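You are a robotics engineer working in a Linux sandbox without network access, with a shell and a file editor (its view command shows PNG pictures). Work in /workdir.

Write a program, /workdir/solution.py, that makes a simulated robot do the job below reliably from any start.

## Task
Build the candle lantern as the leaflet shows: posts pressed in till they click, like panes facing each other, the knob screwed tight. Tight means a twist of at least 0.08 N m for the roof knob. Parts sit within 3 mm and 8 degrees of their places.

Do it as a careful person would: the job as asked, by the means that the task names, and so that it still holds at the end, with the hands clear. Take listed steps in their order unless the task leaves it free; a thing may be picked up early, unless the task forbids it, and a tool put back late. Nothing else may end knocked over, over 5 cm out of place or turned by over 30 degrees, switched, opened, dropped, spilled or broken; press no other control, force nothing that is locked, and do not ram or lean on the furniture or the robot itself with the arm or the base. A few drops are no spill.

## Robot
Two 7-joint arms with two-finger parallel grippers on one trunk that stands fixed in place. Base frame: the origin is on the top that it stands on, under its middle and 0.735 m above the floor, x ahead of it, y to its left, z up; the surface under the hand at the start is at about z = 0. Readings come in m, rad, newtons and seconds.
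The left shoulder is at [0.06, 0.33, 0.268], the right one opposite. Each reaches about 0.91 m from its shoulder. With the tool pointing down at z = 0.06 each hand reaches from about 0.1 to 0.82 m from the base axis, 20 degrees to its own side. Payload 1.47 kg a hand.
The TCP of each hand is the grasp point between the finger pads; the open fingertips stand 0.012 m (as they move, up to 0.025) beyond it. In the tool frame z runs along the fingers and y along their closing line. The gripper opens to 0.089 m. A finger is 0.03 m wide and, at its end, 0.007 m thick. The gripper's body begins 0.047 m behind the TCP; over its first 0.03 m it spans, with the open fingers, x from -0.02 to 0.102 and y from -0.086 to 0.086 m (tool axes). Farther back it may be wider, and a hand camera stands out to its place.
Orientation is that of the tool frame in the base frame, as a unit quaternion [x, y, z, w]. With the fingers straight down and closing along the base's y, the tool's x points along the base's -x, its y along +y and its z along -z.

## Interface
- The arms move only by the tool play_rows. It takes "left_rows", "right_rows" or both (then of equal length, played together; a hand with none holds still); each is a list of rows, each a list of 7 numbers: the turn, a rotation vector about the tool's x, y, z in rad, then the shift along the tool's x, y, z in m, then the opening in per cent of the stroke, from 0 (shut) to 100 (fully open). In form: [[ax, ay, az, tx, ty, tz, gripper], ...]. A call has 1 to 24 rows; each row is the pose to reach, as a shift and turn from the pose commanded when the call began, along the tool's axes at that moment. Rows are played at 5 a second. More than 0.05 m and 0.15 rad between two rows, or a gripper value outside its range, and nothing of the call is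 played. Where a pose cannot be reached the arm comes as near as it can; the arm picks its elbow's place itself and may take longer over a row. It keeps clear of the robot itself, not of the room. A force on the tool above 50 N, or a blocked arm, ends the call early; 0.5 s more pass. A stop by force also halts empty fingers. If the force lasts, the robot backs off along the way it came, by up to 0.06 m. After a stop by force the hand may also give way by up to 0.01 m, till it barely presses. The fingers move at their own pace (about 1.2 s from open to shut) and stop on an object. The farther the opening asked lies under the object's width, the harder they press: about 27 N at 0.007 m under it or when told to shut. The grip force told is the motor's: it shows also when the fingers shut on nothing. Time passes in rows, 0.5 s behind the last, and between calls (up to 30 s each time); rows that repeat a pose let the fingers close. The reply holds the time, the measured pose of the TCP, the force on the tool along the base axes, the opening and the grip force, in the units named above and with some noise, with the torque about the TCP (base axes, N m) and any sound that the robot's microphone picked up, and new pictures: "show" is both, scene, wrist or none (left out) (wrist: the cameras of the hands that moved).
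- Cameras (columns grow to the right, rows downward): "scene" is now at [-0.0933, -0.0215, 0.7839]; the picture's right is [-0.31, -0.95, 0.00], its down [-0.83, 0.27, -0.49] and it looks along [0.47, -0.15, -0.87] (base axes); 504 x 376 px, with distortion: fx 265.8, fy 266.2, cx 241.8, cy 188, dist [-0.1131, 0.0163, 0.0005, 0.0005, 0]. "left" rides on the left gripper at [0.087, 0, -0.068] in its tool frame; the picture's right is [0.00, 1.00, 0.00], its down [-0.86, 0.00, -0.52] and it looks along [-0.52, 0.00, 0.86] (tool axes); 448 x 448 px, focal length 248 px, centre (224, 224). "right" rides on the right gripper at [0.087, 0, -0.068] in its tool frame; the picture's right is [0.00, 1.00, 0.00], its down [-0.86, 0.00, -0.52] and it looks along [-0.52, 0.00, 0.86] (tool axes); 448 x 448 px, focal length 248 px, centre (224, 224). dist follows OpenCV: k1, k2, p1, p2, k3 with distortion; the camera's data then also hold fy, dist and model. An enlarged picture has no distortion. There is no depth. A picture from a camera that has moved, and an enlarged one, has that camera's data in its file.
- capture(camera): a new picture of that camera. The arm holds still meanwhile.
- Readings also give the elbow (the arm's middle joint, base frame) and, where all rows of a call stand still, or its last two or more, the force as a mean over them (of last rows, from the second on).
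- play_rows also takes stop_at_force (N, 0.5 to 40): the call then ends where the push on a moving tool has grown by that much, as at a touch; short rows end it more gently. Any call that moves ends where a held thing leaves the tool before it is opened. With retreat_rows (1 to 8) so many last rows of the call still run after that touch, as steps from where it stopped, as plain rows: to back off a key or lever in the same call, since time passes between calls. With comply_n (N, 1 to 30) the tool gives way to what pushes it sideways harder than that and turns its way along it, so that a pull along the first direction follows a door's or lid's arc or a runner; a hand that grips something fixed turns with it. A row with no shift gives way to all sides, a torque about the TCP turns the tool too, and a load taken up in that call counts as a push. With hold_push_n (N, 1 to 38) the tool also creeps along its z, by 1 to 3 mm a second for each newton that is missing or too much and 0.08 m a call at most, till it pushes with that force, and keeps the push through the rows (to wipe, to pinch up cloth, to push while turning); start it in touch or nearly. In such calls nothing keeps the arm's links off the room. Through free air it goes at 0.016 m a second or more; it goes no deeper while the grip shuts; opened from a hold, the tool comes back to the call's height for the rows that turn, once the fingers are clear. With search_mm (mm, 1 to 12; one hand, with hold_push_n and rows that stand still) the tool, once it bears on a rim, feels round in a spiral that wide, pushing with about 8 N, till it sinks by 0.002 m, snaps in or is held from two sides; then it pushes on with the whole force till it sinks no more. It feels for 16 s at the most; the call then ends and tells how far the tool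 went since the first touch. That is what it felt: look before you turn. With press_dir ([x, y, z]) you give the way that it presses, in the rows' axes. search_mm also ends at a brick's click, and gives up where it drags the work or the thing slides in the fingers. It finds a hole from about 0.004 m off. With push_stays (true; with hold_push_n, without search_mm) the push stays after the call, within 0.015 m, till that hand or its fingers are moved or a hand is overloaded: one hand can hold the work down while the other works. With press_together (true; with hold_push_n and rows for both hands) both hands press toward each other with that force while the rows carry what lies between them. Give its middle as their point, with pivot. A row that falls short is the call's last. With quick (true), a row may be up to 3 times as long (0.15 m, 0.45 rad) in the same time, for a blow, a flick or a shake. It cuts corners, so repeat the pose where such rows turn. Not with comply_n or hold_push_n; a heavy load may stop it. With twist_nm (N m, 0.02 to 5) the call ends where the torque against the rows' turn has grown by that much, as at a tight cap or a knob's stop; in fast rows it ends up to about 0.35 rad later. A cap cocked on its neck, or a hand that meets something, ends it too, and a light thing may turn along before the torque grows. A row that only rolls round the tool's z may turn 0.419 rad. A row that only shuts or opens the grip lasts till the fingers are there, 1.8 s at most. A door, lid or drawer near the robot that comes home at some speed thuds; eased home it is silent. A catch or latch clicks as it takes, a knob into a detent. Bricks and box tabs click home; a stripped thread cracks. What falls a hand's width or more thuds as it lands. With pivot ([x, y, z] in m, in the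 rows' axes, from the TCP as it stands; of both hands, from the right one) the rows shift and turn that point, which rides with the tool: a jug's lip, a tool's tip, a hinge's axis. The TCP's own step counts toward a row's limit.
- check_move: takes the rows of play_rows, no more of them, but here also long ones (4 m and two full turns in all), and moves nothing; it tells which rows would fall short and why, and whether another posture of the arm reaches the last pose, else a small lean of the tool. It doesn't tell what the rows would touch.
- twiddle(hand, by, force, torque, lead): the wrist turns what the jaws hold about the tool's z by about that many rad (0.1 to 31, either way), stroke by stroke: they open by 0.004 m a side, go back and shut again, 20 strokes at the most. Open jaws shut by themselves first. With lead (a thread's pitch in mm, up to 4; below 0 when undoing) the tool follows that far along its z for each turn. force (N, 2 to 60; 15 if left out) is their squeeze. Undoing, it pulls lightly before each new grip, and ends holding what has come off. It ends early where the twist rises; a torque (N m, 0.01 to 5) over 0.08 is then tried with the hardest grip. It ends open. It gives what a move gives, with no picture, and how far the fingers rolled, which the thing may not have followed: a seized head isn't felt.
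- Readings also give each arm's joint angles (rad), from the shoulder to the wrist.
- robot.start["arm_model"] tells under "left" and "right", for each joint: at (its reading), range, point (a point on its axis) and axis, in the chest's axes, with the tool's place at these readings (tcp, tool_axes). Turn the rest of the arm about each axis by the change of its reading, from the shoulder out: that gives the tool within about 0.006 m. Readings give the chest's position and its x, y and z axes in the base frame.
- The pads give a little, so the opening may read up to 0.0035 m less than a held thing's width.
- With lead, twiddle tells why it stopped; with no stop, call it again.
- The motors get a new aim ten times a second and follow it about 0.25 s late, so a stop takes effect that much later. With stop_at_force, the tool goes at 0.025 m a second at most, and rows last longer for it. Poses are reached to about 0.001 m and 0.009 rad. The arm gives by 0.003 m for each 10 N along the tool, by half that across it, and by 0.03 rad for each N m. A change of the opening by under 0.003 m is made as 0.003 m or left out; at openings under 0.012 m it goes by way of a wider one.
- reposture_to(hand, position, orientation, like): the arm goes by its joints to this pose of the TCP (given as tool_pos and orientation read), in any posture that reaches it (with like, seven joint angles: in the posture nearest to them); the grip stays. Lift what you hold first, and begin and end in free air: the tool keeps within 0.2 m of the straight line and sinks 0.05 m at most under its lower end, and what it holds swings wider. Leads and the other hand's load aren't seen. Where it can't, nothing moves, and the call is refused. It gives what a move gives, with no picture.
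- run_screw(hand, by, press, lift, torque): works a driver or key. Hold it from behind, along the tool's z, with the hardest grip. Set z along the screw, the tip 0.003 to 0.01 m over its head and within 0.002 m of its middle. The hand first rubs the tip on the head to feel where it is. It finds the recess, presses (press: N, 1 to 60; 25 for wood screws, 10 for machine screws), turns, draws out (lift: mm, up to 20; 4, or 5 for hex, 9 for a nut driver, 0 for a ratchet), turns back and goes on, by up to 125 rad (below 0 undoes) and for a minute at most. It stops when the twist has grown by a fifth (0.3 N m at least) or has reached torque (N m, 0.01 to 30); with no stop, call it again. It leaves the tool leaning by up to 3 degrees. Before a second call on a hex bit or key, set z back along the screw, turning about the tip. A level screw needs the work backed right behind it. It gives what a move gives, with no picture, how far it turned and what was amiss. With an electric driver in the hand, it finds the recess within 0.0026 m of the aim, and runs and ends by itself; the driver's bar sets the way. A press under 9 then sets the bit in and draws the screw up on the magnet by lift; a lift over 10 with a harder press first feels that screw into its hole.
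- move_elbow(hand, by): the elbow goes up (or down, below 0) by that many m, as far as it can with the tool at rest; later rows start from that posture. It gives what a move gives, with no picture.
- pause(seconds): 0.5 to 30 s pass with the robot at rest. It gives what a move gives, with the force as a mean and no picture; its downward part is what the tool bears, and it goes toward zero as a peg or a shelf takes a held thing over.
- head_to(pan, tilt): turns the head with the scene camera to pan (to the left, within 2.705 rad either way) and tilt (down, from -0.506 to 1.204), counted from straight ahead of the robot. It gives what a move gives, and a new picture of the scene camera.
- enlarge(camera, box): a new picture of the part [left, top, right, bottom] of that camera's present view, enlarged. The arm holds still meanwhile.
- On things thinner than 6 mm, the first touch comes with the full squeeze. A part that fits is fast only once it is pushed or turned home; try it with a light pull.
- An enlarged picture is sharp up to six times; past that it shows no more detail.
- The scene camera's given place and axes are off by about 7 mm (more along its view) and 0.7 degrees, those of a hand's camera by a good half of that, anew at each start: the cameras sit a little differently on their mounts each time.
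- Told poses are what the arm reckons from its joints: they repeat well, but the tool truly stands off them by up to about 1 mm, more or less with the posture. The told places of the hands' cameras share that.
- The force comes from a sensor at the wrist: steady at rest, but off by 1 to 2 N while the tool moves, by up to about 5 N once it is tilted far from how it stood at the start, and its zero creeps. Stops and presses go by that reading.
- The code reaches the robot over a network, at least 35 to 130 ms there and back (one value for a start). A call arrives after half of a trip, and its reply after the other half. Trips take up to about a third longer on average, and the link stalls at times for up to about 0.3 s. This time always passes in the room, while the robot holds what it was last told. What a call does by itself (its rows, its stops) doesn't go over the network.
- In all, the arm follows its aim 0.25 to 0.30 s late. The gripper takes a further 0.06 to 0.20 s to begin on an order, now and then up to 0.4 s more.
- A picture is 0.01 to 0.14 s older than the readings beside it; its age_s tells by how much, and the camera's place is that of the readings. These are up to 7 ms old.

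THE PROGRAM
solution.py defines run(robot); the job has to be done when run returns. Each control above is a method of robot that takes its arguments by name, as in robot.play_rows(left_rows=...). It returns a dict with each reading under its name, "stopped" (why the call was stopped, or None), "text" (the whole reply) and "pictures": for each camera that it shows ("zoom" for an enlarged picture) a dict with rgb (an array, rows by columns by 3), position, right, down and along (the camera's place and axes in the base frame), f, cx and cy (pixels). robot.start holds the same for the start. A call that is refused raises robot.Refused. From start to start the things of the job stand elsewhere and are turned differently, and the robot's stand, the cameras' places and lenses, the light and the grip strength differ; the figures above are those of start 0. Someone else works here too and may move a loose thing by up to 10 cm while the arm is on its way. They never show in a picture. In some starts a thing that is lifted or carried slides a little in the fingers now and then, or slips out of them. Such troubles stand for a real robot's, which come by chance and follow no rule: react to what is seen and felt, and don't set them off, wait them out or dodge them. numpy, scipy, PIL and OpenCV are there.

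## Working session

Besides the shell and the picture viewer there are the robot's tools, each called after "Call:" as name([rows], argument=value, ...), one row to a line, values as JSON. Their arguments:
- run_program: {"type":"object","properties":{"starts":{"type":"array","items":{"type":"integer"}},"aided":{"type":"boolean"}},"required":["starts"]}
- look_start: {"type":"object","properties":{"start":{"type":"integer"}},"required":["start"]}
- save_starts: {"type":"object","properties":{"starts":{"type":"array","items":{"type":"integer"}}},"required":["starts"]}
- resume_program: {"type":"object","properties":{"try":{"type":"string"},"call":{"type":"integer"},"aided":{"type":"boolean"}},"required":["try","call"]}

Start 0 reads:
time: 0.0
left_tool_pos: [0.4097, 0.216, 0.2841]
left_orientation: [-0.001, 1.0, -0.001, 0.0]
left_contact_force: [0.0, 0.0, 0.0]
left_moment: [0.0, 0.0, 0.0]
left_width: 0.0887
left_grasp_force: 0.0
left_joint angles: [0.656, -0.393, -0.291, 2.25, -0.113, 1.272, -2.719]
left_elbow: [0.0168, 0.382, 0.5581]
right_tool_pos: [0.4065, -0.222, 0.2733]
right_orientation: [0.0, 1.0, 0.0, 0.001]
right_contact_force: [0.0, 0.0, 0.0]
right_moment: [0.0, 0.0, 0.0]
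right_width: 0.0887
right_grasp_force: 0.1
right_joint angles: [1.354, -0.635, -0.834, 2.269, -0.468, 1.358, -2.409]
right_elbow: [0.066, -0.4811, 0.5251]
chest position: [-0.0002, -0.0, 0.2679]
chest axes: [[1.0, -0.0002, 0.0], [0.0002, 1.0, 0.0], [0.0, 0.0, 1.0]]
head pan, tilt: [-0.312, 1.056]
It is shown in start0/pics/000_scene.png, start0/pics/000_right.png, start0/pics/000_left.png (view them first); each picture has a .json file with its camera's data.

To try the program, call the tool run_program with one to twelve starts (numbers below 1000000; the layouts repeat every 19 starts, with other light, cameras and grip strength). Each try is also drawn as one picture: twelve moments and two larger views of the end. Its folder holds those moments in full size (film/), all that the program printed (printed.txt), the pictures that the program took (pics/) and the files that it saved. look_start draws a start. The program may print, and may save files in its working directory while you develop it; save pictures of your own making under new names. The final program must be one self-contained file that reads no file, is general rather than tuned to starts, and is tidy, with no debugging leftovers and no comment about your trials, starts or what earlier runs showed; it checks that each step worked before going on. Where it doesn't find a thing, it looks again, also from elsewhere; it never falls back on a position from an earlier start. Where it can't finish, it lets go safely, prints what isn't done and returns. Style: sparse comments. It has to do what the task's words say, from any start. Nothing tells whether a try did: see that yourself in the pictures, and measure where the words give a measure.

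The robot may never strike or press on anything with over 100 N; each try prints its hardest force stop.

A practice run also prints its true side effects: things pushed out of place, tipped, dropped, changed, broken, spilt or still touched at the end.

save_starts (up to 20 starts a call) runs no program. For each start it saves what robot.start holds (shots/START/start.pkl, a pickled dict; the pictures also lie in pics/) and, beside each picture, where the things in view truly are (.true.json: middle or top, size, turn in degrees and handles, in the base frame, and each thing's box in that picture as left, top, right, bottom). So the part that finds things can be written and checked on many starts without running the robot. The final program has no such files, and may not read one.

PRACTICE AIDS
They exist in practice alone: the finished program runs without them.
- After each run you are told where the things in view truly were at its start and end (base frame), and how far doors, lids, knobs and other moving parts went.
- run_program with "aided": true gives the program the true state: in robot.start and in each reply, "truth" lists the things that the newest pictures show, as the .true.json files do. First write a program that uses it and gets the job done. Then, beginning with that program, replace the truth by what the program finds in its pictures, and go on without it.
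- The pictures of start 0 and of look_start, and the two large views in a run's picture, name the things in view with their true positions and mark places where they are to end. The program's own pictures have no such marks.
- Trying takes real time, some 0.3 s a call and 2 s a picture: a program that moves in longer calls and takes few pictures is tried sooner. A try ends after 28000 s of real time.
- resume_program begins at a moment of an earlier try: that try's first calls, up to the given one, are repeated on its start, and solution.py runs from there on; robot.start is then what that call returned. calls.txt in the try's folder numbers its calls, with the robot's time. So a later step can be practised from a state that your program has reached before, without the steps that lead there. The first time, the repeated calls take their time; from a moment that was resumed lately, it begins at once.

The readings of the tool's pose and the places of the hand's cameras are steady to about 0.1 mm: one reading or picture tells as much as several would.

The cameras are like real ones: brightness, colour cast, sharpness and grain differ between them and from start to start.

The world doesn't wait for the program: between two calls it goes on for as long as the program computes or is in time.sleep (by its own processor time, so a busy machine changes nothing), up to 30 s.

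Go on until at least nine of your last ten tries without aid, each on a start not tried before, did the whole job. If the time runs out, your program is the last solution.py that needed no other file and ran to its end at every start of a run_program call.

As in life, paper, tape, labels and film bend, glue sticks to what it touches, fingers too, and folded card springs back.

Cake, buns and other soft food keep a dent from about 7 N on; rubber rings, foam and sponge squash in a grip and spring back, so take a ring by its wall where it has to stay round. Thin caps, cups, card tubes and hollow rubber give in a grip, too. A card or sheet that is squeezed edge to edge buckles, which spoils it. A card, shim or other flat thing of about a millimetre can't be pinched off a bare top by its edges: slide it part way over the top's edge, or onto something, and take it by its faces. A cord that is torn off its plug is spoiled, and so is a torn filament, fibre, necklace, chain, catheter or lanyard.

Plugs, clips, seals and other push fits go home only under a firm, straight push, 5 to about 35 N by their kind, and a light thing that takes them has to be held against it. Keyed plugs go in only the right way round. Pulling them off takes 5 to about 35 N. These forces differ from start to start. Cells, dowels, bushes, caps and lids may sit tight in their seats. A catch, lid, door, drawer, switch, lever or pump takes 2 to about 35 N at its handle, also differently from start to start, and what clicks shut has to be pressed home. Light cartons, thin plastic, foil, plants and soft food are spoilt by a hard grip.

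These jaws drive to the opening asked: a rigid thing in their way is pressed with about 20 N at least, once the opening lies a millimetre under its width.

```bash
cd /workdir; ls -laR . | head -50; cat start0/pics/*.json; nproc; free -g; python3 -V; pip list 2>/dev/null | head -50
```

```text
.:
total 16
drwxr-xr-x  4 agent agent 4096 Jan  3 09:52 .
drwxr-xr-x 22 root  root  4096 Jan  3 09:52 ..
drwxr-xr-x  2 agent agent 4096 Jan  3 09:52 pics
drwxr-xr-x  3 agent agent 4096 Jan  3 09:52 start0

./pics:
total 8
drwxr-xr-x 2 agent agent 4096 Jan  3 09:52 .
drwxr-xr-x 4 agent agent 4096 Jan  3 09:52 ..

./start0:
total 12
drwxr-xr-x 3 agent agent 4096 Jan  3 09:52 .
drwxr-xr-x 4 agent agent 4096 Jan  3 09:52 ..
drwxr-xr-x 2 agent agent 4096 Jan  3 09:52 pics

./start0/pics:
total 884
drwxr-xr-x 2 agent agent   4096 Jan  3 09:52 .
drwxr-xr-x 3 agent agent   4096 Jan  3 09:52 ..
-rw-r--r-- 1 agent agent    196 Jan  1  1970 000_left.json
-rw-r--r-- 1 agent agent 312664 Jan  1  1970 000_left.png
-rw-r--r-- 1 agent agent    197 Jan  1  1970 000_right.json
-rw-r--r-- 1 agent agent 254181 Jan  1  1970 000_right.png
-rw-r--r-- 1 agent agent    275 Jan  1  1970 000_scene.json
-rw-r--r-- 1 agent agent 311048 Jan  1  1970 000_scene.png
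{"position": [0.3236, 0.2164, 0.3522], "right": [-0.0018, 1.0, -0.0007], "down": [0.8563, 0.0019, 0.5164], "along": [0.5164, 0.0003, -0.8563], "f": 248.2, "cx": 224.0, "cy": 224.0, "age_s": 0.118}{"position": [0.3197, -0.2226, 0.342], "right": [-0.0001, 1.0, -0.0002], "down": [0.8556, 0.0003, 0.5176], "along": [0.5176, -0.0001, -0.8556], "f": 248.2, "cx": 224.0, "cy": 224.0, "age_s": 0.113}{"position": [-0.0933, -0.0215, 0.7839], "right": [-0.307, -0.9517, 0.0], "down": [-0.828, 0.2671, -0.4931], "along": [0.4693, -0.1514, -0.87], "f": 265.8, "cx": 241.8, "cy": 188.0, "fy": 266.2, "dist": [-0.1131, 0.0163, 0.0005, 0.0005, 0], "model": "radial", "age_s": 0.121}2
               total        used        free      shared  buff/cache   available
Mem:               3           0           3           0           0           3
Swap:              0           0           0
Python 3.13.15
```

View /workdir/start0/pics/000_scene.png

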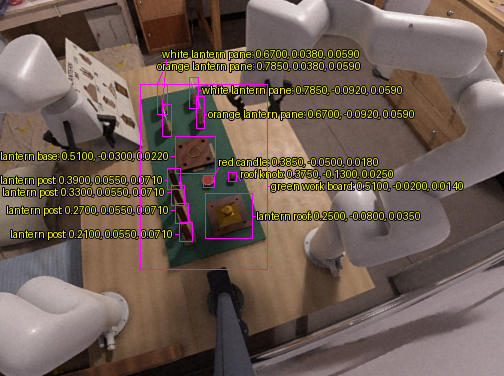

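View /workdir/start0/pics/000_left.png

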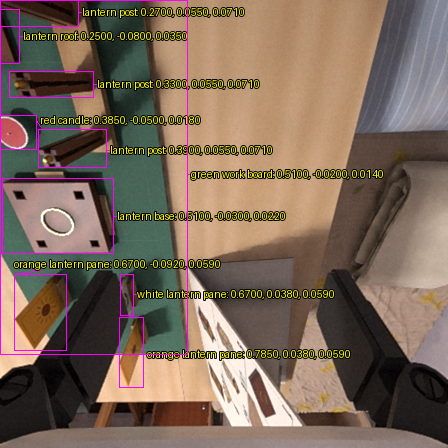

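View /workdir/start0/pics/000_right.png

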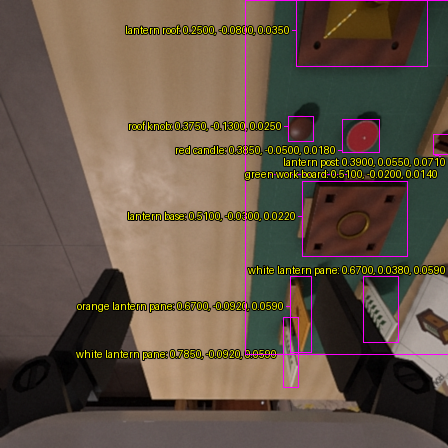

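Call:
save_starts(starts=[0,1,2,3,4,5,6,7,8,9,10,11,12,13,14,15,16,17,18])

```text
shots/0: start.pkl, pics/000_scene.true.json, pics/000_right.true.json, pics/000_left.true.json
shots/1: start.pkl, pics/000_scene.true.json, pics/000_right.true.json, pics/000_left.true.json
shots/2: start.pkl, pics/000_scene.true.json, pics/000_right.true.json, pics/000_left.true.json
shots/3: start.pkl, pics/000_scene.true.json, pics/000_right.true.json, pics/000_left.true.json
shots/4: start.pkl, pics/000_scene.true.json, pics/000_right.true.json, pics/000_left.true.json
shots/5: start.pkl, pics/000_scene.true.json, pics/000_right.true.json, pics/000_left.true.json
shots/6: start.pkl, pics/000_scene.true.json, pics/000_right.true.json, pics/000_left.true.json
shots/7: start.pkl, pics/000_scene.true.json, pics/000_right.true.json, pics/000_left.true.json
shots/8: start.pkl, pics/000_scene.true.json, pics/000_right.true.json, pics/000_left.true.json
shots/9: start.pkl, pics/000_scene.true.json, pics/000_right.true.json, pics/000_left.true.json
shots/10: start.pkl, pics/000_scene.true.json, pics/000_right.true.json, pics/000_left.true.json
shots/11: start.pkl, pics/000_scene.true.json, pics/000_right.true.json, pics/000_left.true.json
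shots/12: start.pkl, pics/000_scene.true.json, pics/000_right.true.json, pics/000_left.true.json
shots/13: start.pkl, pics/000_scene.true.json, pics/000_right.true.json, pics/000_left.true.json
shots/14: start.pkl, pics/000_scene.true.json, pics/000_right.true.json, pics/000_left.true.json
shots/15: start.pkl, pics/000_scene.true.json, pics/000_right.true.json, pics/000_left.true.json
shots/16: start.pkl, pics/000_scene.true.json, pics/000_right.true.json, pics/000_left.true.json
shots/17: start.pkl, pics/000_scene.true.json, pics/000_right.true.json, pics/000_left.true.json
shots/18: start.pkl, pics/000_scene.true.json, pics/000_right.true.json, pics/000_left.true.json
```

```bash
cd /workdir; python3 -c "
import numpy, scipy, cv2, PIL; print(numpy.__version__, scipy.__version__, cv2.__version__, PIL.__version__)
try:
    import matplotlib; print('mpl')
except Exception as e: print(e)
"; which gcc g++ cc
```

```text
2.3.5 1.16.1 4.12.0 12.3.0
No module named 'matplotlib'which: no gcc in (/usr/local/sbin:/usr/local/bin:/usr/sbin:/usr/bin:/sbin:/bin)
which: no g++ in (/usr/local/sbin:/usr/local/bin:/usr/sbin:/usr/bin:/sbin:/bin)
which: no cc in (/usr/local/sbin:/usr/local/bin:/usr/sbin:/usr/bin:/sbin:/bin)
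```

```bash
cd /workdir; ls -R shots/0; cat shots/0/pics/000_scene.true.json; echo; python3 -c "
import pickle
s=pickle.load(open('shots/0/start.pkl','rb'))
for k,v in s.items():
    if k=='pictures':
        for c,p in v.items(): print(c,{a:(b.shape if a=='rgb' else b) for a,b in p.items()})
    else: print(k,':',v)
"
```

```text
shots/0:
pics
start.pkl

shots/0/pics:
000_left.json
000_left.png
000_left.true.json
000_right.json
000_right.png
000_right.true.json
000_scene.json
000_scene.png
000_scene.true.json
{"time_s": 0.0, "things": [{"name": "red candle", "centre": [0.385, -0.05, 0.018], "size": [0.038, 0.038, 0.017], "yaw": 0.0, "tilt": 0, "foot_top_z": [0.009, 0.026], "box": [203, 175, 214, 187]}, {"name": "orange lantern pane", "centre": [0.67, -0.092, 0.059], "size": [0.074, 0.003, 0.099], "yaw": 0.0, "tilt": 2, "foot_top_z": [0.009, 0.108], "box": [196, 96, 204, 128]}, {"name": "orange lantern pane", "centre": [0.785, 0.038, 0.059], "size": [0.074, 0.003, 0.099], "yaw": 0.0, "tilt": 2, "foot_top_z": [0.009, 0.108], "box": [157, 84, 167, 114]}, {"name": "white lantern pane", "centre": [0.785, -0.092, 0.059], "size": [0.074, 0.003, 0.099], "yaw": 0.0, "tilt": 2, "foot_top_z": [0.009, 0.108], "box": [189, 77, 198, 108]}, {"name": "white lantern pane", "centre": [0.67, 0.038, 0.059], "size": [0.074, 0.003, 0.099], "yaw": 0.0, "tilt": 2, "foot_top_z": [0.009, 0.108], "box": [162, 104, 171, 136]}, {"name": "lantern roof", "centre": [0.25, -0.08, 0.035], "size": [0.12, 0.12, 0.052], "yaw": 0.0, "tilt": 0, "foot_top_z": [0.009, 0.061], "box": [205, 193, 252, 238]}, {"name": "lantern post", "centre": [0.21, 0.055, 0.071], "size": [0.018, 0.018, 0.12], "yaw": 0.0, "tilt": 0, "foot_top_z": [0.011, 0.131], "box": [179, 222, 192, 241]}, {"name": "lantern post", "centre": [0.27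, 0.055, 0.071], "size": [0.018, 0.018, 0.12], "yaw": 0.0, "tilt": 0, "foot_top_z": [0.011, 0.131], "box": [175, 203, 188, 223]}, {"name": "lantern post", "centre": [0.33, 0.055, 0.071], "size": [0.018, 0.018, 0.12], "yaw": 0.0, "tilt": 0, "foot_top_z": [0.011, 0.131], "box": [171, 185, 184, 205]}, {"name": "lantern post", "centre": [0.39, 0.055, 0.071], "size": [0.018, 0.018, 0.12], "yaw": 0.0, "tilt": 0, "foot_top_z": [0.011, 0.131], "box": [167, 168, 180, 189]}, {"name": "roof knob", "centre": [0.375, -0.13, 0.025], "size": [0.028, 0.028, 0.031], "yaw": 0.0, "tilt": 0, "foot_top_z": [0.009, 0.04], "box": [228, 172, 236, 181]}, {"name": "lantern base", "centre": [0.51, -0.03, 0.022], "size": [0.12, 0.12, 0.025], "yaw": 0.0, "tilt": 0, "foot_top_z": [0.009, 0.034], "box": [175, 136, 215, 173]}, {"name": "green work board", "centre": [0.51, -0.02, 0.014], "size": [0.74, 0.3, 0.027], "yaw": 0.0, "tilt": 0, "foot_top_z": [0.0, 0.027], "box": [140, 84, 267, 269]}]}
stopped : None
text : time: 0.0
left_tool_pos: [0.4097, 0.216, 0.2841]
left_orientation: [-0.001, 1.0, -0.001, 0.0]
left_contact_force: [0.0, 0.0, 0.0]
left_moment: [0.0, 0.0, 0.0]
left_width: 0.0887
left_grasp_force: 0.0
left_joint angles: [0.656, -0.393, -0.291, 2.25, -0.113, 1.272, -2.719]
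left_elbow: [0.0168, 0.382, 0.5581]
right_tool_pos: [0.4065, -0.222, 0.2733]
right_orientation: [0.0, 1.0, 0.0, 0.001]
right_contact_force: [0.0, 0.0, 0.0]
right_moment: [0.0, 0.0, 0.0]
right_width: 0.0887
right_grasp_force: 0.1
right_joint angles: [1.354, -0.635, -0.834, 2.269, -0.468, 1.358, -2.409]
right_elbow: [0.066, -0.4811, 0.5251]
chest position: [-0.0002, -0.0, 0.2679]
chest axes: [[1.0, -0.0002, 0.0], [0.0002, 1.0, 0.0], [0.0, 0.0, 1.0]]
head pan, tilt: [-0.312, 1.056]
time : 0.0
left_tool_pos : [0.4097, 0.216, 0.2841]
left_orientation : [-0.001, 1.0, -0.001, 0.0]
left_contact_force : [0.0, 0.0, 0.0]
left_moment : [0.0, 0.0, 0.0]
left_width : 0.0887
left_grasp_force : 0.0
left_joint angles : [0.656, -0.393, -0.291, 2.25, -0.113, 1.272, -2.719]
left_elbow : [0.0168, 0.382, 0.5581]
right_tool_pos : [0.4065, -0.222, 0.2733]
right_orientation : [0.0, 1.0, 0.0, 0.001]
right_contact_force : [0.0, 0.0, 0.0]
right_moment : [0.0, 0.0, 0.0]
right_width : 0.0887
right_grasp_force : 0.1
right_joint angles : [1.354, -0.635, -0.834, 2.269, -0.468, 1.358, -2.409]
right_elbow : [0.066, -0.4811, 0.5251]
chest position : [-0.0002, -0.0, 0.2679]
chest axes : [[1.0, -0.0002, 0.0], [0.0002, 1.0, 0.0], [0.0, 0.0, 1.0]]
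head pan, tilt : [-0.312, 1.056]
scene {'position': array([-0.0933, -0.0215,  0.7839]), 'right': array([-0.307 , -0.9517,  0.    ]), 'down': array([-0.828 ,  0.2671, -0.4931]), 'along': array([ 0.4693, -0.1514, -0.87  ]), 'f': 265.8, 'cx': 241.8, 'cy': 188.0, 'fy': 266.2, 'dist': array([-0.1131,  0.0163,  0.0005,  0.0005,  0.    ]), 'model': 'radial', 'age_s': 0.121, 'rgb': (376, 504, 3)}
right {'position': array([ 0.3197, -0.2226,  0.342 ]), 'right': array([-1.e-04,  1.e+00, -2.e-04]), 'down': array([8.556e-01, 3.000e-04, 5.176e-01]), 'along': array([ 5.176e-01, -1.000e-04, -8.556e-01]), 'f': 248.2, 'cx': 224.0, 'cy': 224.0, 'age_s': 0.113, 'rgb': (448, 448, 3)}
left {'position': array([0.3236, 0.2164, 0.3522]), 'right': array([-1.8e-03,  1.0e+00, -7.0e-04]), 'down': array([0.8563, 0.0019, 0.5164]), 'along': array([ 5.164e-01,  3.000e-04, -8.563e-01]), 'f': 248.2, 'cx': 224.0, 'cy': 224.0, 'age_s': 0.118, 'rgb': (448, 448, 3)}
arm_model : {'left': {'at': [0.65572, -0.3927, -0.2906, 2.24903, -0.11397, 1.27165, -2.71992], 'range': [[-3.05433, 3.05433], [-2.02458, 2.05949], [-3.05433, 3.05433], [-0.05236, 3.15905], [-3.05433, 3.05433], [-1.65806, 3.10669], [-3.05433, 3.05433]], 'point': [[0.06, 0.33, 0.0], [0.06, 0.33, 0.0], [-0.0289, 0.3984, 0.2707], [0.0171, 0.3819, 0.29], [0.3403, 0.2473, 0.2628], [0.3403, 0.2473, 0.2628], [0.4098, 0.2162, 0.1658]], 'axis': [[0.0, 0.0, -1.0], [0.6097, 0.7926, 0.0], [0.3033, -0.2333, -0.9239], [0.3743, 0.9208, -0.1096], [-0.8726, 0.3898, 0.2942], [0.4076, 0.9132, -0.0009], [-0.0002, 0.001, 1.0]], 'slides': [False, False, False, False, False, False, False], 'tcp': [0.4098, 0.2161, 0.016], 'tool_axes': [[-1.0, -0.0018, -0.0002], [-0.0018, 1.0, -0.001], [0.0002, -0.001, -1.0]]}, 'right': {'at': [1.3535, -0.636, -0.83497, 2.2684, -0.46845, 1.35717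, -2.40803], 'range': [[-3.05433, 3.05433], [-2.02458, 2.05949], [-3.05433, 3.05433], [-0.05236, 3.15905], [-3.05433, 3.05433], [-1.65806, 3.10669], [-3.05433, 3.05433]], 'point': [[0.06, -0.33, 0.0], [0.06, -0.33, 0.0], [0.0225, -0.5, 0.2357], [0.0666, -0.4807, 0.2567], [0.3495, -0.2727, 0.252], [0.3495, -0.2727, 0.252], [0.4061, -0.2219, 0.1551]], 'axis': [[0.0, 0.0, 1.0], [-0.9765, 0.2156, 0.0], [-0.128, -0.5801, 0.8044], [-0.5269, 0.727, 0.4403], [0.7262, 0.6543, -0.2111], [-0.6695, 0.7428, -0.0011], [0.0014, -0.0002, -1.0]], 'slides': [False, False, False, False, False, False, False], 'tcp': [0.4063, -0.2219, 0.0053], 'tool_axes': [[-1.0, 0.0, -0.0014], [0.0, 1.0, -0.0002], [0.0014, -0.0002, -1.0]]}}
```

```bash
cd /workdir; mkdir -p v; python3 -c "
from PIL import Image
W=Image.new('RGB',(504*4,376*3))
for i in range(12):
    W.paste(Image.open(f'shots/{i}/pics/000_scene.png'),((i%4)*504,(i//4)*376))
W.save('v/a.png')
"
```

```text
(no output)
```

View /workdir/v/a.png

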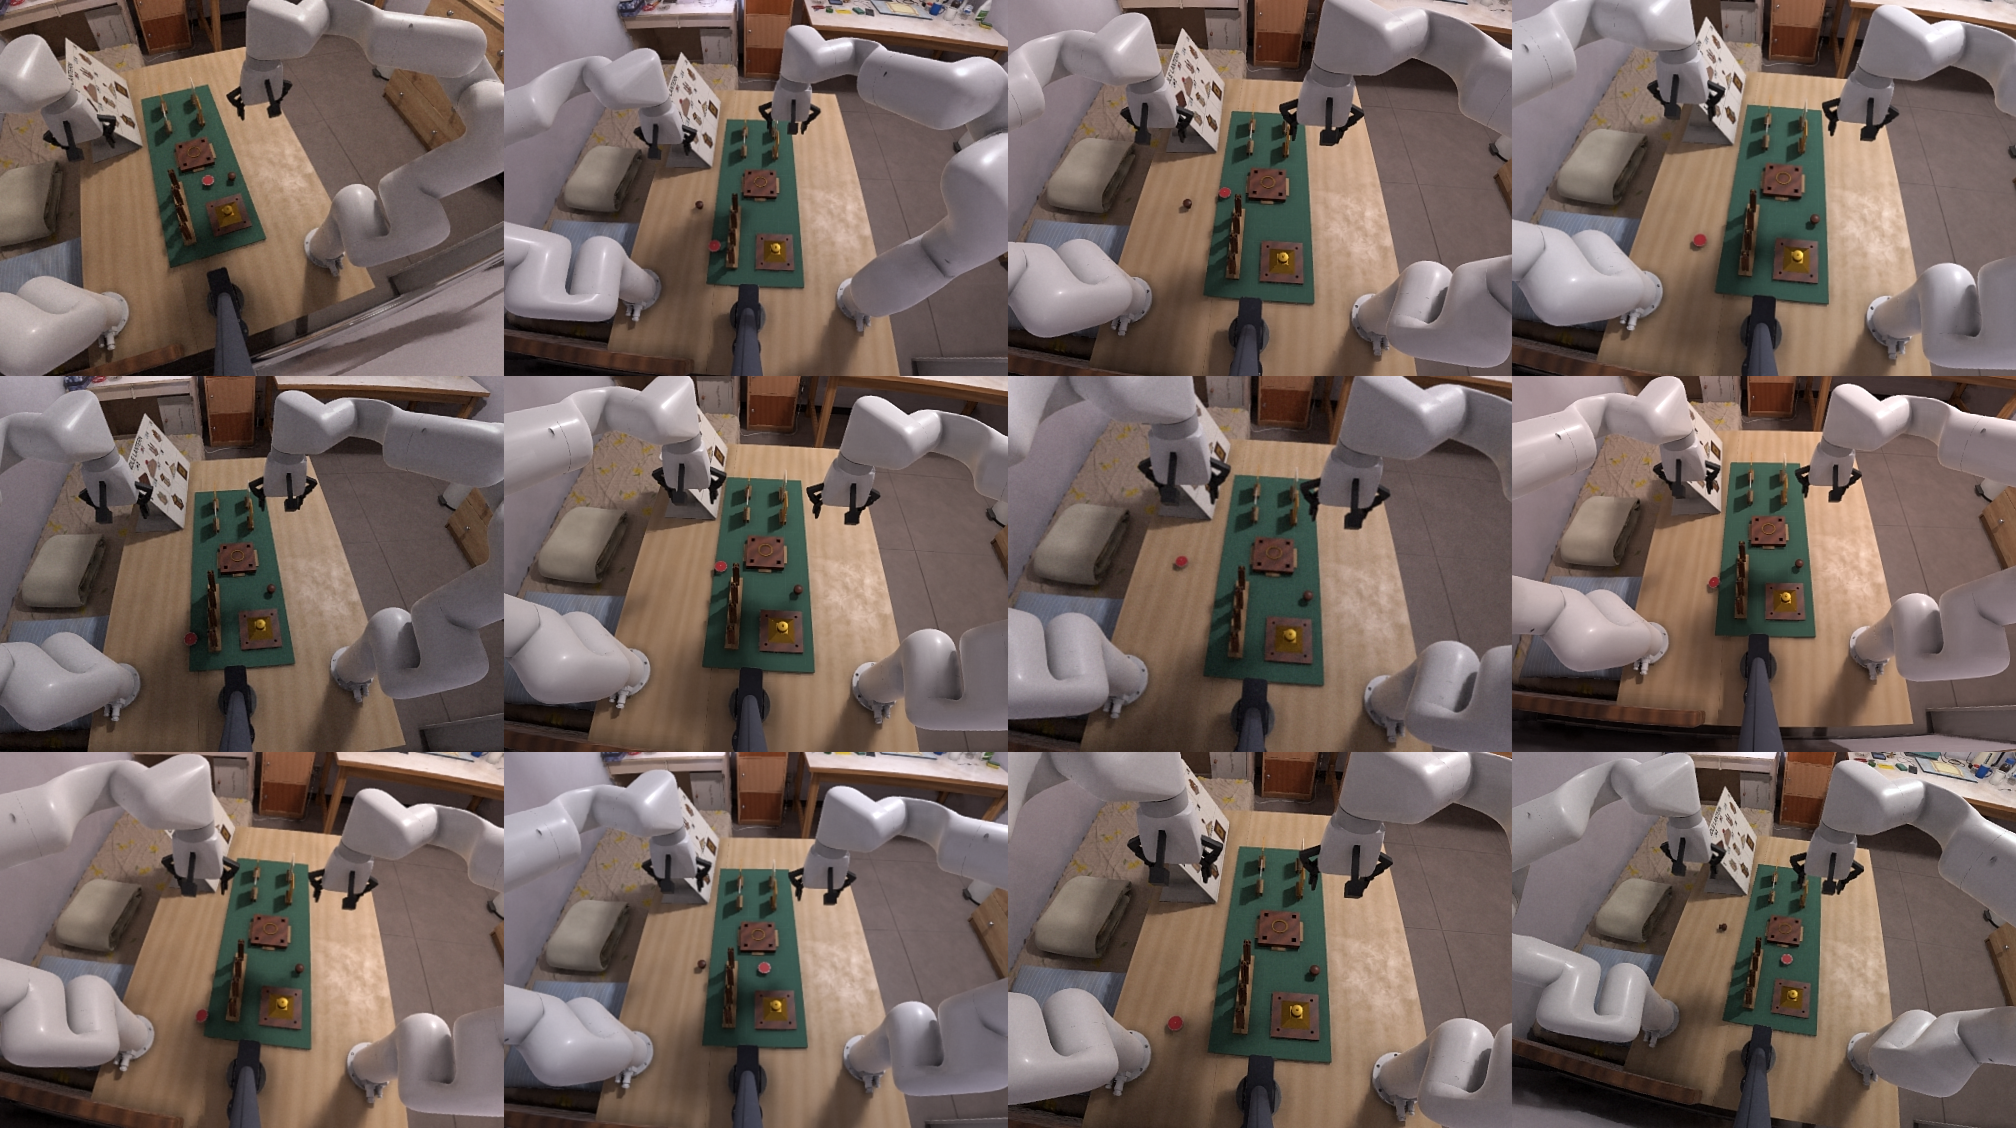

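```bash
cd /workdir; python3 -c "
import json,pickle,numpy as np
for i in range(19):
    T={}
    th=[]
    for c in ['scene','left','right']:
        for t in json.load(open(f'shots/{i}/pics/000_{c}.true.json'))['things']:
            k=(t['name'],tuple(t['centre']))
            if k not in T: T[k]=t
    s=pickle.load(open(f'shots/{i}/start.pkl','rb'))
    print('---',i, s['left_tool_pos'],s['right_tool_pos'],s['head pan, tilt'],s['chest position'],s['scene']['position'],s['scene']['f'],s['left']['f'],s['right']['f'])
    for k,t in sorted(T.items()):
        print('  ',t['name'],t['centre'],t['size'],t['yaw'],t['tilt'],t['foot_top_z'], {a:b for a,b in t.items() if a not in ('name','centre','size','yaw','tilt','foot_top_z','box')})
" | head -150
```

```text
Traceback (most recent call last):
  File "<string>", line 11, in <module>
    print('---',i, s['left_tool_pos'],s['right_tool_pos'],s['head pan, tilt'],s['chest position'],s['scene']['position'],s['scene']['f'],s['left']['f'],s['right']['f'])
                                                                                                  ~^^^^^^^^^
KeyError: 'scene'
```

Call:
look_start(start=1)

```text
time: 0.0
left_tool_pos: [0.3976, 0.2368, 0.2683]
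left_orientation: [0.0, 1.0, 0.0, 0.001]
left_contact_force: [0.0, 0.0, 0.0]
left_moment: [0.0, 0.0, 0.0]
left_width: 0.0887
left_grasp_force: 0.1
left_joint angles: [1.396, -0.752, -0.864, 2.307, -0.555, 1.407, -2.351]
left_elbow: [0.069, 0.5101, 0.5052]
right_tool_pos: [0.4833, -0.0952, 0.2818]
right_orientation: [0.0, 1.0, 0.0, 0.0]
right_contact_force: [0.0, 0.0, 0.0]
right_moment: [0.0, 0.0, 0.0]
right_width: 0.0887
right_grasp_force: 0.1
right_joint angles: [0.424, 0.021, 0.084, 1.862, -0.002, 1.26, -2.634]
right_elbow: [0.1109, -0.302, 0.56]
chest position: [-0.0001, -0.0, 0.268]
chest axes: [[1.0, -0.0002, 0.0], [0.0002, 1.0, 0.0], [0.0, 0.0, 1.0]]
head pan, tilt: [0.03, 0.977]
pictures: runs/002_start1/pics/000_scene.png, runs/002_start1/pics/000_right.png, runs/002_start1/pics/000_left.png
```

```bash
cd /workdir; python3 -c "
import json,pickle,numpy as np
for i in range(19):
    T={}
    th=[]
    for c in ['scene','left','right']:
        for t in json.load(open(f'shots/{i}/pics/000_{c}.true.json'))['things']:
            k=(t['name'],tuple(t['centre']))
            if k not in T: T[k]=t
    s=pickle.load(open(f'shots/{i}/start.pkl','rb'))
    P=s['pictures']
    print('---',i, s['left_tool_pos'],s['right_tool_pos'],s['head pan, tilt'],P['scene']['position'],P['scene']['f'],P['left']['f'],P['right']['f'])
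    for k,t in sorted(T.items()):
        if i<3 or t['name'] in ('green work board','lantern base','lantern roof','red candle','roof knob'):
            print('  ',t['name'],t['centre'],t['size'] if i<3 else '',t['yaw'],t['tilt'],t['foot_top_z'])
    print('   panes',[(t['name'][0],t['centre'][:2]) for k,t in sorted(T.items()) if 'pane' in t['name']])
"
```

```text
--- 0 [0.4097, 0.216, 0.2841] [0.4065, -0.222, 0.2733] [-0.312, 1.056] [-0.0933 -0.0215  0.7839] 265.8 248.2 248.2
   green work board [0.51, -0.02, 0.014] [0.74, 0.3, 0.027] 0.0 0 [0.0, 0.027]
   lantern base [0.51, -0.03, 0.022] [0.12, 0.12, 0.025] 0.0 0 [0.009, 0.034]
   lantern post [0.21, 0.055, 0.071] [0.018, 0.018, 0.12] 0.0 0 [0.011, 0.131]
   lantern post [0.27, 0.055, 0.071] [0.018, 0.018, 0.12] 0.0 0 [0.011, 0.131]
   lantern post [0.33, 0.055, 0.071] [0.018, 0.018, 0.12] 0.0 0 [0.011, 0.131]
   lantern post [0.39, 0.055, 0.071] [0.018, 0.018, 0.12] 0.0 0 [0.011, 0.131]
   lantern roof [0.25, -0.08, 0.035] [0.12, 0.12, 0.052] 0.0 0 [0.009, 0.061]
   orange lantern pane [0.67, -0.092, 0.059] [0.074, 0.003, 0.099] 0.0 2 [0.009, 0.108]
   orange lantern pane [0.785, 0.038, 0.059] [0.074, 0.003, 0.099] 0.0 2 [0.009, 0.108]
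   red candle [0.385, -0.05, 0.018] [0.038, 0.038, 0.017] 0.0 0 [0.009, 0.026]
   roof knob [0.375, -0.13, 0.025] [0.028, 0.028, 0.031] 0.0 0 [0.009, 0.04]
   white lantern pane [0.67, 0.038, 0.059] [0.074, 0.003, 0.099] 0.0 2 [0.009, 0.108]
   white lantern pane [0.785, -0.092, 0.059] [0.074, 0.003, 0.099] 0.0 2 [0.009, 0.108]
   panes [('o', [0.67, -0.092]), ('o', [0.785, 0.038]), ('w', [0.67, 0.038]), ('w', [0.785, -0.092])]
--- 1 [0.3976, 0.2368, 0.2683] [0.4833, -0.0952, 0.2818] [0.03, 0.977] [-0.0844  0.0023  0.7895] 250.8 248.2 248.2
   green work board [0.46, -0.02, 0.014] [0.74, 0.3, 0.027] 0.0 0 [0.0, 0.027]
   lantern base [0.46, -0.03, 0.022] [0.12, 0.12, 0.025] 0.0 0 [0.009, 0.034]
   lantern leaflet [0.751, 0.265, 0.133] [0.42, 0.193, 0.265] 1.0 0 [0.0, 0.265]
   lantern post [0.16, 0.055, 0.071] [0.018, 0.018, 0.12] 0.0 0 [0.011, 0.131]
   lantern post [0.22, 0.055, 0.071] [0.018, 0.018, 0.12] 0.0 0 [0.011, 0.131]
   lantern post [0.28, 0.055, 0.071] [0.018, 0.018, 0.12] 0.0 0 [0.011, 0.131]
   lantern post [0.34, 0.055, 0.071] [0.018, 0.018, 0.12] 0.0 0 [0.011, 0.131]
   lantern roof [0.2, -0.08, 0.035] [0.12, 0.12, 0.052] 0.0 0 [0.009, 0.061]
   orange lantern pane [0.62, -0.092, 0.059] [0.074, 0.003, 0.099] 0.0 2 [0.009, 0.108]
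   orange lantern pane [0.735, 0.038, 0.059] [0.074, 0.003, 0.099] 0.0 2 [0.009, 0.108]
   red candle [0.207, 0.115, 0.018] [0.038, 0.038, 0.017] -81.0 0 [0.009, 0.026]
   roof knob [0.359, 0.186, 0.016] [0.028, 0.028, 0.031] -4.0 0 [0.0, 0.031]
   white lantern pane [0.62, 0.038, 0.059] [0.074, 0.003, 0.099] 0.0 2 [0.009, 0.108]
   white lantern pane [0.735, -0.092, 0.059] [0.074, 0.003, 0.099] 0.0 2 [0.009, 0.108]
   panes [('o', [0.62, -0.092]), ('o', [0.735, 0.038]), ('w', [0.62, 0.038]), ('w', [0.735, -0.092])]
--- 2 [0.3959, 0.2392, 0.2957] [0.3729, -0.1207, 0.3464] [0.054, 0.979] [-0.0846  0.004   0.7895] 283.5 248.2 248.2
   green work board [0.46, -0.02, 0.014] [0.74, 0.3, 0.027] 0.0 0 [0.0, 0.027]
   lantern base [0.46, -0.03, 0.022] [0.12, 0.12, 0.025] 0.0 0 [0.009, 0.034]
   lantern post [0.16, 0.055, 0.071] [0.018, 0.018, 0.12] 0.0 0 [0.011, 0.131]
   lantern post [0.22, 0.055, 0.071] [0.018, 0.018, 0.12] 0.0 0 [0.011, 0.131]
   lantern post [0.28, 0.055, 0.071] [0.018, 0.018, 0.12] 0.0 0 [0.011, 0.131]
   lantern post [0.34, 0.055, 0.071] [0.018, 0.018, 0.12] 0.0 0 [0.011, 0.131]
   lantern roof [0.2, -0.08, 0.035] [0.12, 0.12, 0.052] 0.0 0 [0.009, 0.061]
   orange lantern pane [0.62, -0.092, 0.059] [0.074, 0.003, 0.099] 0.0 2 [0.009, 0.108]
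   orange lantern pane [0.735, 0.038, 0.059] [0.074, 0.003, 0.099] 0.0 2 [0.009, 0.108]
   red candle [0.414, 0.107, 0.018] [0.038, 0.038, 0.017] 86.0 0 [0.009, 0.026]
   roof knob [0.368, 0.222, 0.016] [0.028, 0.028, 0.031] -75.0 0 [0.0, 0.031]
   white lantern pane [0.62, 0.038, 0.059] [0.074, 0.003, 0.099] 0.0 2 [0.009, 0.108]
   white lantern pane [0.735, -0.092, 0.059] [0.074, 0.003, 0.099] 0.0 2 [0.009, 0.108]
   panes [('o', [0.62, -0.092]), ('o', [0.735, 0.038]), ('w', [0.62, 0.038]), ('w', [0.735, -0.092])]
--- 3 [0.4128, 0.2095, 0.3252] [0.4287, -0.174, 0.2929] [0.099, 0.984] [-0.0852  0.0075  0.789 ] 287.4 248.2 248.2
   green work board [0.46, -0.02, 0.014]  0.0 0 [0.0, 0.027]
   lantern base [0.46, -0.03, 0.022]  0.0 0 [0.009, 0.034]
   lantern roof [0.2, -0.08, 0.035]  0.0 0 [0.009, 0.061]
   red candle [0.229, 0.196, 0.009]  -53.0 0 [0.0, 0.017]
   roof knob [0.325, -0.13, 0.025]  0.0 0 [0.009, 0.04]
   panes [('o', [0.62, -0.092]), ('o', [0.735, 0.038]), ('w', [0.62, 0.038]), ('w', [0.735, -0.092])]
--- 4 [0.3943, 0.2424, 0.3294] [0.438, -0.1486, 0.2858] [-0.082, 0.983] [-0.085  -0.0062  0.7892] 274.3 248.2 248.2
   green work board [0.46, -0.02, 0.014]  0.0 0 [0.0, 0.027]
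   lantern base [0.46, -0.03, 0.022]  0.0 0 [0.009, 0.034]
   lantern roof [0.2, -0.08, 0.035]  0.0 0 [0.009, 0.061]
   red candle [0.179, 0.125, 0.018]  57.0 0 [0.009, 0.026]
   roof knob [0.325, -0.13, 0.025]  0.0 0 [0.009, 0.04]
   panes [('o', [0.62, -0.092]), ('o', [0.735, 0.038]), ('w', [0.62, 0.038]), ('w', [0.735, -0.092])]
--- 5 [0.433, 0.1649, 0.2851] [0.4216, -0.1913, 0.2633] [0.068, 0.995] [-0.0858  0.005   0.7883] 287.1 248.2 248.2
   green work board [0.46, -0.02, 0.014]  0.0 0 [0.0, 0.027]
   lantern base [0.46, -0.03, 0.022]  0.0 0 [0.009, 0.034]
   lantern roof [0.2, -0.08, 0.035]  0.0 0 [0.009, 0.061]
   red candle [0.395, 0.108, 0.018]  -1.0 0 [0.009, 0.026]
   roof knob [0.325, -0.13, 0.025]  0.0 0 [0.009, 0.04]
   panes [('o', [0.62, -0.092]), ('o', [0.735, 0.038]), ('w', [0.62, 0.038]), ('w', [0.735, -0.092])]
--- 6 [0.3587, 0.1569, 0.354] [0.3643, -0.1451, 0.3186] [0.082, 0.988] [-0.0854  0.0062  0.7888] 305.5 248.2 248.2
   green work board [0.46, -0.02, 0.014]  0.0 0 [0.0, 0.027]
   lantern base [0.46, -0.03, 0.022]  0.0 0 [0.009, 0.034]
   lantern roof [0.2, -0.08, 0.035]  0.0 0 [0.009, 0.061]
   red candle [0.418, 0.247, 0.009]  97.0 0 [0.0, 0.017]
   roof knob [0.325, -0.13, 0.025]  0.0 0 [0.009, 0.04]
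   panes [('o', [0.62, -0.092]), ('o', [0.735, 0.038]), ('w', [0.62, 0.038]), ('w', [0.735, -0.092])]
--- 7 [0.4233, 0.1875, 0.2698] [0.4297, -0.1722, 0.2513] [0.016, 1.063] [-0.09    0.0012  0.7827] 267.8 248.2 248.2
   green work board [0.46, -0.02, 0.014]  0.0 0 [0.0, 0.027]
   lantern base [0.46, -0.03, 0.022]  0.0 0 [0.009, 0.034]
   lantern roof [0.2, -0.08, 0.035]  0.0 0 [0.009, 0.061]
   red candle [0.257, 0.142, 0.014]  -175.0 19 [-0.001, 0.028]
   roof knob [0.325, -0.13, 0.025]  0.0 0 [0.009, 0.04]
   panes [('o', [0.62, -0.092]), ('o', [0.735, 0.038]), ('w', [0.62, 0.038]), ('w', [0.735, -0.092])]
--- 8 [0.3622, 0.1479, 0.3135] [0.4251, -0.1831, 0.251] [0.11, 0.998] [-0.0862  0.0081  0.788 ] 273.3 248.2 248.2
   green work board [0.46, -0.02, 0.014]  0.0 0 [0.0, 0.027]
   lantern base [0.46, -0.03, 0.022]  0.0 0 [0.009, 0.034]
   lantern roof [0.2, -0.08, 0.035]  0.0 0 [0.009, 0.061]
   red candle [0.144, 0.14, 0.014]  89.0 21 [0.0, 0.029]
   roof knob [0.325, -0.13, 0.025]  0.0 0 [0.009, 0.04]
   panes [('o', [0.62, -0.092]), ('o', [0.735, 0.038]), ('w', [0.62, 0.038]), ('w', [0.735, -0.092])]
--- 9 [0.4264, 0.1804, 0.2965] [0.4264, -0.18, 0.2674] [0.009, 0.977] [-8.440e-02  7.000e-04  7.896e-01] 269.2 248.2 248.2
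   green work board [0.46, -0.02, 0.014]  0.0 0 [0.0, 0.027]
   lantern base [0.46, -0.03, 0.022]  0.0 0 [0.009, 0.034]
   lantern roof [0.2, -0.08, 0.035]  0.0 0 [0.009, 0.061]
   red candle [0.335, -0.05, 0.018]  0.0 0 [0.009, 0.026]
   roof knob [0.348, 0.154, 0.016]  -86.0 0 [0.0, 0.031]
   panes [('o', [0.62, -0.092]), ('o', [0.735, 0.038]), ('w', [0.62, 0.038]), ('w', [0.735, -0.092])]
--- 10 [0.3469, 0.1814, 0.3459] [0.3707, -0.1259, 0.32] [0.086, 0.981] [-0.0848  0.0065  0.7894] 306.6 248.2 248.2
   green work board [0.46, -0.02, 0.014]  0.0 0 [0.0, 0.027]
   lantern base [0.46, -0.03, 0.022]  0.0 0 [0.009, 0.034]
   lantern roof [0.2, -0.08, 0.035]  0.0 0 [0.009, 0.061]
   red candle [0.152, 0.22, 0.009]  -38.0 0 [0.0, 0.017]
   roof knob [0.325, -0.13, 0.025]  0.0 0 [0.009, 0.04]
   panes [('o', [0.62, -0.092]), ('o', [0.735, 0.038]), ('w', [0.62, 0.038]), ('w', [0.735, -0.092])]
--- 11 [0.3961, 0.2392, 0.3379] [0.3809, -0.0904, 0.3534] [0.162, 1.019] [-0.0882  0.0118  0.7865] 247.0 248.2 248.2
   green work board [0.46, -0.02, 0.014]  0.0 0 [0.0, 0.027]
   lantern base [0.46, -0.03, 0.022]  0.0 0 [0.009, 0.034]
   lantern roof [0.2, -0.08, 0.035]  0.0 0 [0.009, 0.061]
   red candle [0.335, -0.05, 0.018]  0.0 0 [0.009, 0.026]
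   roof knob [0.439, 0.207, 0.014]  -161.0 96 [-0.006, 0.034]
   panes [('o', [0.62, -0.092]), ('o', [0.735, 0.038]), ('w', [0.62, 0.038]), ('w', [0.735, -0.092])]
--- 12 [0.4205, 0.1934, 0.2579] [0.3761, -0.1072, 0.3076] [-0.089, 0.997] [-0.086  -0.0067  0.7881] 247.0 248.2 248.2
   green work board [0.46, -0.02, 0.014]  0.0 0 [0.0, 0.027]
   lantern base [0.46, -0.03, 0.022]  0.0 0 [0.009, 0.034]
   lantern roof [0.2, -0.08, 0.035]  0.0 0 [0.009, 0.061]
   red candle [0.335, -0.05, 0.018]  0.0 0 [0.009, 0.026]
   roof knob [0.139, 0.106, 0.025]  -52.0 0 [0.009, 0.04]
   panes [('o', [0.62, -0.092]), ('o', [0.735, 0.038]), ('w', [0.62, 0.038]), ('w', [0.735, -0.092])]
--- 13 [0.4056, 0.2231, 0.3038] [0.3849, -0.0738, 0.3173] [0.166, 1.018] [-0.0874  0.0122  0.7853] 271.5 248.2 248.2
   green work board [0.46, -0.02, 0.014]  0.0 0 [0.0, 0.027]
   lantern base [0.46, -0.03, 0.022]  0.0 0 [0.009, 0.034]
   lantern roof [0.2, -0.08, 0.035]  0.0 0 [0.009, 0.061]
   red candle [0.288, 0.138, 0.015]  77.0 23 [-0.002, 0.031]
   roof knob [0.565, 0.212, 0.013]  -35.0 72 [-0.011, 0.037]
   panes [('o', [0.62, -0.092]), ('o', [0.735, 0.038]), ('w', [0.62, 0.038]), ('w', [0.735, -0.092])]
--- 14 [0.4154, 0.2027, 0.3075] [0.3723, -0.1216, 0.3596] [0.087, 0.988] [-0.0854  0.0065  0.7888] 276.1 248.2 248.2
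   green work board [0.46, -0.02, 0.014]  0.0 0 [0.0, 0.027]
   lantern base [0.46, -0.03, 0.022]  0.0 0 [0.009, 0.034]
   lantern roof [0.2, -0.08, 0.035]  0.0 0 [0.009, 0.061]
   red candle [0.335, -0.05, 0.018]  0.0 0 [0.009, 0.026]
   roof knob [0.331, 0.213, 0.016]  -116.0 0 [0.0, 0.031]
   panes [('o', [0.62, -0.092]), ('o', [0.735, 0.038]), ('w', [0.62, 0.038]), ('w', [0.735, -0.092])]
--- 15 [0.4043, 0.2255, 0.2947] [0.4292, -0.1735, 0.2943] [0.082, 1.002] [-0.0863  0.006   0.7877] 249.2 248.2 248.2
   green work board [0.46, -0.02, 0.014]  0.0 0 [0.0, 0.027]
   lantern base [0.46, -0.03, 0.022]  0.0 0 [0.009, 0.034]
   lantern roof [0.2, -0.08, 0.035]  0.0 0 [0.009, 0.061]
   red candle [0.539, 0.121, 0.018]  -87.0 0 [0.009, 0.026]
   roof knob [0.325, -0.13, 0.025]  0.0 0 [0.009, 0.04]
   panes [('o', [0.62, -0.092]), ('o', [0.735, 0.038]), ('w', [0.62, 0.038]), ('w', [0.735, -0.092])]
--- 16 [0.352, 0.1712, 0.3455] [0.3696, -0.1303, 0.3278] [0.0, 0.976] [-0.0843 -0.      0.7897] 293.1 248.2 248.2
   green work board [0.46, -0.02, 0.014]  0.0 0 [0.0, 0.027]
   lantern base [0.46, -0.03, 0.022]  0.0 0 [0.009, 0.034]
   lantern roof [0.2, -0.08, 0.035]  0.0 0 [0.009, 0.061]
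   red candle [0.381, 0.185, 0.009]  98.0 0 [0.0, 0.017]
   roof knob [0.325, -0.13, 0.025]  0.0 0 [0.009, 0.04]
   panes [('o', [0.62, -0.092]), ('o', [0.735, 0.038]), ('w', [0.62, 0.038]), ('w', [0.735, -0.092])]
--- 17 [0.4156, 0.2035, 0.2603] [0.4356, -0.1559, 0.2504] [0.127, 1.011] [-0.0872  0.0093  0.7872] 272.7 248.2 248.2
   green work board [0.46, -0.02, 0.014]  0.0 0 [0.0, 0.027]
   lantern base [0.46, -0.03, 0.022]  0.0 0 [0.009, 0.034]
   lantern roof [0.2, -0.08, 0.035]  0.0 0 [0.009, 0.061]
   red candle [0.412, 0.137, 0.015]  -24.0 24 [-0.003, 0.033]
   roof knob [0.299, 0.113, 0.025]  -108.0 0 [0.009, 0.04]
   panes [('o', [0.62, -0.092]), ('o', [0.735, 0.038]), ('w', [0.62, 0.038]), ('w', [0.735, -0.092])]
--- 18 [0.3559, 0.1616, 0.3358] [0.4366, -0.1543, 0.25] [0.405, 0.908] [-0.0863  0.0316  0.7951] 288.0 248.2 248.2
   green work board [0.46, -0.02, 0.014]  0.0 0 [0.0, 0.027]
   lantern base [0.46, -0.03, 0.022]  0.0 0 [0.009, 0.034]
   lantern roof [0.338, 0.156, 0.033]  -6.0 6 [0.0, 0.065]
   red candle [0.335, -0.05, 0.018]  0.0 0 [0.009, 0.026]
   roof knob [0.325, -0.13, 0.025]  0.0 0 [0.009, 0.04]
   panes [('o', [0.62, -0.092]), ('o', [0.735, 0.038]), ('w', [0.62, 0.038]), ('w', [0.735, -0.092])]
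```

View /workdir/runs/002_start1/pics/000_scene.png

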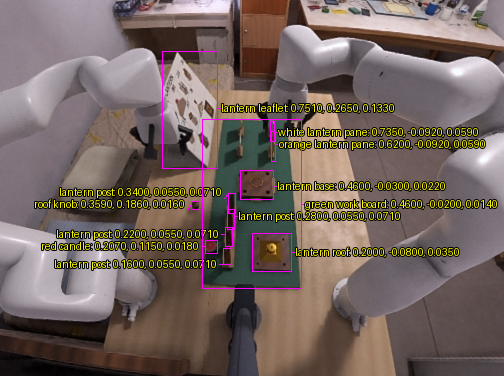

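```bash
mkdir -p /workdir/dev && cd /workdir/dev && cat > lib0.py <<'EOF'
import numpy as np, cv2, pickle
from scipy.spatial.transform import Rotation as Rot
np.set_printoptions(precision=4, suppress=True, linewidth=160)
STROKE = 0.0887

def down(yaw=0.0, pitch=0.0, roll=0.0):
    """yaw 0: camera on the robot's side, closing along y."""
    return Rot.from_euler('z', yaw).as_matrix() @ Rot.from_euler('y', pitch).as_matrix() @ Rot.from_euler('x', roll).as_matrix() @ np.diag([-1.0, 1.0, -1.0])

class Bot:
    def __init__(s, robot):
        s.r = robot; s.last = robot.start
        s.grip = {h: min(100, robot.start[h + '_width'] / STROKE * 100) for h in ('left', 'right')}
        s.n = 0
    def pos(s, h): return np.array(s.last[h + '_tool_pos'])
    def rot(s, h): return Rot.from_quat(s.last[h + '_orientation']).as_matrix()
    def call(s, name, **k):
        r = getattr(s.r, name)(**k)
        if 'left_tool_pos' in r: s.last = r
        return r
    def rows(s, h, p, R, g=None, step=0.04, astep=0.13, n=None):
        p0, R0 = s.pos(h), s.rot(h)
        d = R0.T @ (np.array(p) - p0); w = Rot.from_matrix(R0.T @ R).as_rotvec()
        if n is None: n = int(max(1, np.ceil(np.linalg.norm(d) / step), np.ceil(np.linalg.norm(w) / astep)))
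        g = s.grip[h] if g is None else g
        return [[*(w * i / n), *(d * i / n), g] for i in range(1, n + 1)]
    def go(s, h, p=None, R=None, g=None, step=0.04, show=None, **k):
        p = s.pos(h) if p is None else np.array(p, float); R = s.rot(h) if R is None else R
        while True:
            rows = s.rows(h, p, R, g, step)
            kw = dict(k)
            if show and len(rows) <= 24: kw['show'] = show
            r = s.call('play_rows', **{h + '_rows': [list(map(float, x)) for x in rows[:24]]}, **kw)
            if g is not None: s.grip[h] = g
            if len(rows) <= 24 or r['stopped']: break
        if r['stopped']: print('STOP', r['stopped'])
        return r
    def rel(s, h, rows, **k):
        r = s.call('play_rows', **{h + '_rows': [list(map(float, x)) for x in rows]}, **k)
        s.grip[h] = rows[-1][6]
        return r
    def setgrip(s, h, g):
        return s.rel(h, [[0, 0, 0, 0, 0, 0, g]])
    def brief(s, h, tag=''):
        r = s.last
        extra = [l for l in r['text'].split('\n') if not l.startswith(('left_', 'right_', 'chest', 'head', 'time', 'pictures'))]
        print(tag, 't=%.1f' % r['time'], h, s.pos(h), 'F', r[h + '_contact_force'], 'M', r[h + '_moment'], 'w', r[h + '_width'], r[h + '_grasp_force'], r['stopped'], extra)
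    def snap(s, cam, tag, box=None):
        r = s.call('enlarge', camera=cam, box=box) if box else s.call('capture', camera=cam)
        P = r['pictures']['zoom' if box else cam]
        pickle.dump((P, {k: v for k, v in s.last.items() if k != 'pictures'}), open(tag + '.pkl', 'wb'))
        cv2.imwrite(tag + '.png', P['rgb'][..., ::-1])
        return P
EOF
cat > e1.py <<'EOF'
def run(robot):
    b = Bot(robot)
    print([m for m in dir(robot) if not m.startswith('__')])
    b.go('left', [0.25, 0.35, 0.33]); b.brief('left')
    r = b.go('right', [0.72, 0.02, 0.25], down(np.pi/2, -0.45)); print(r['text'])
    P = b.snap('right', 'leaf')
    P = b.snap('right', 'leafz', [0, 100, 448, 448]); print({k: (v.shape if k == 'rgb' else v) for k, v in P.items()})
    print(b.last['text'])
    b.snap('right', 'leafz1', [0, 100, 224, 324])
    b.snap('right', 'leafz2', [224, 100, 448, 324])
    b.snap('scene', 'sc')
    b.go('right', [0.5, -0.03, 0.2], down())
    b.snap('right', 'base')
    b.snap('right', 'basez', [124, 60, 324, 260])
    b.go('right', [0.32, -0.03, 0.2], down())
    b.snap('right', 'posts')
    b.go('right', [0.3, -0.04, 0.17], down(np.pi/2))
    b.snap('right', 'posts2')
    b.go('right', [0.3, -0.04, 0.2], down(np.pi/2))
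    b.go('right', [0.67, -0.08, 0.2], down(np.pi/2))
    b.snap('right', 'panes')
    b.brief('right')
EOF
cat lib0.py e1.py > ../solution.py
```

```text
(no output)
```

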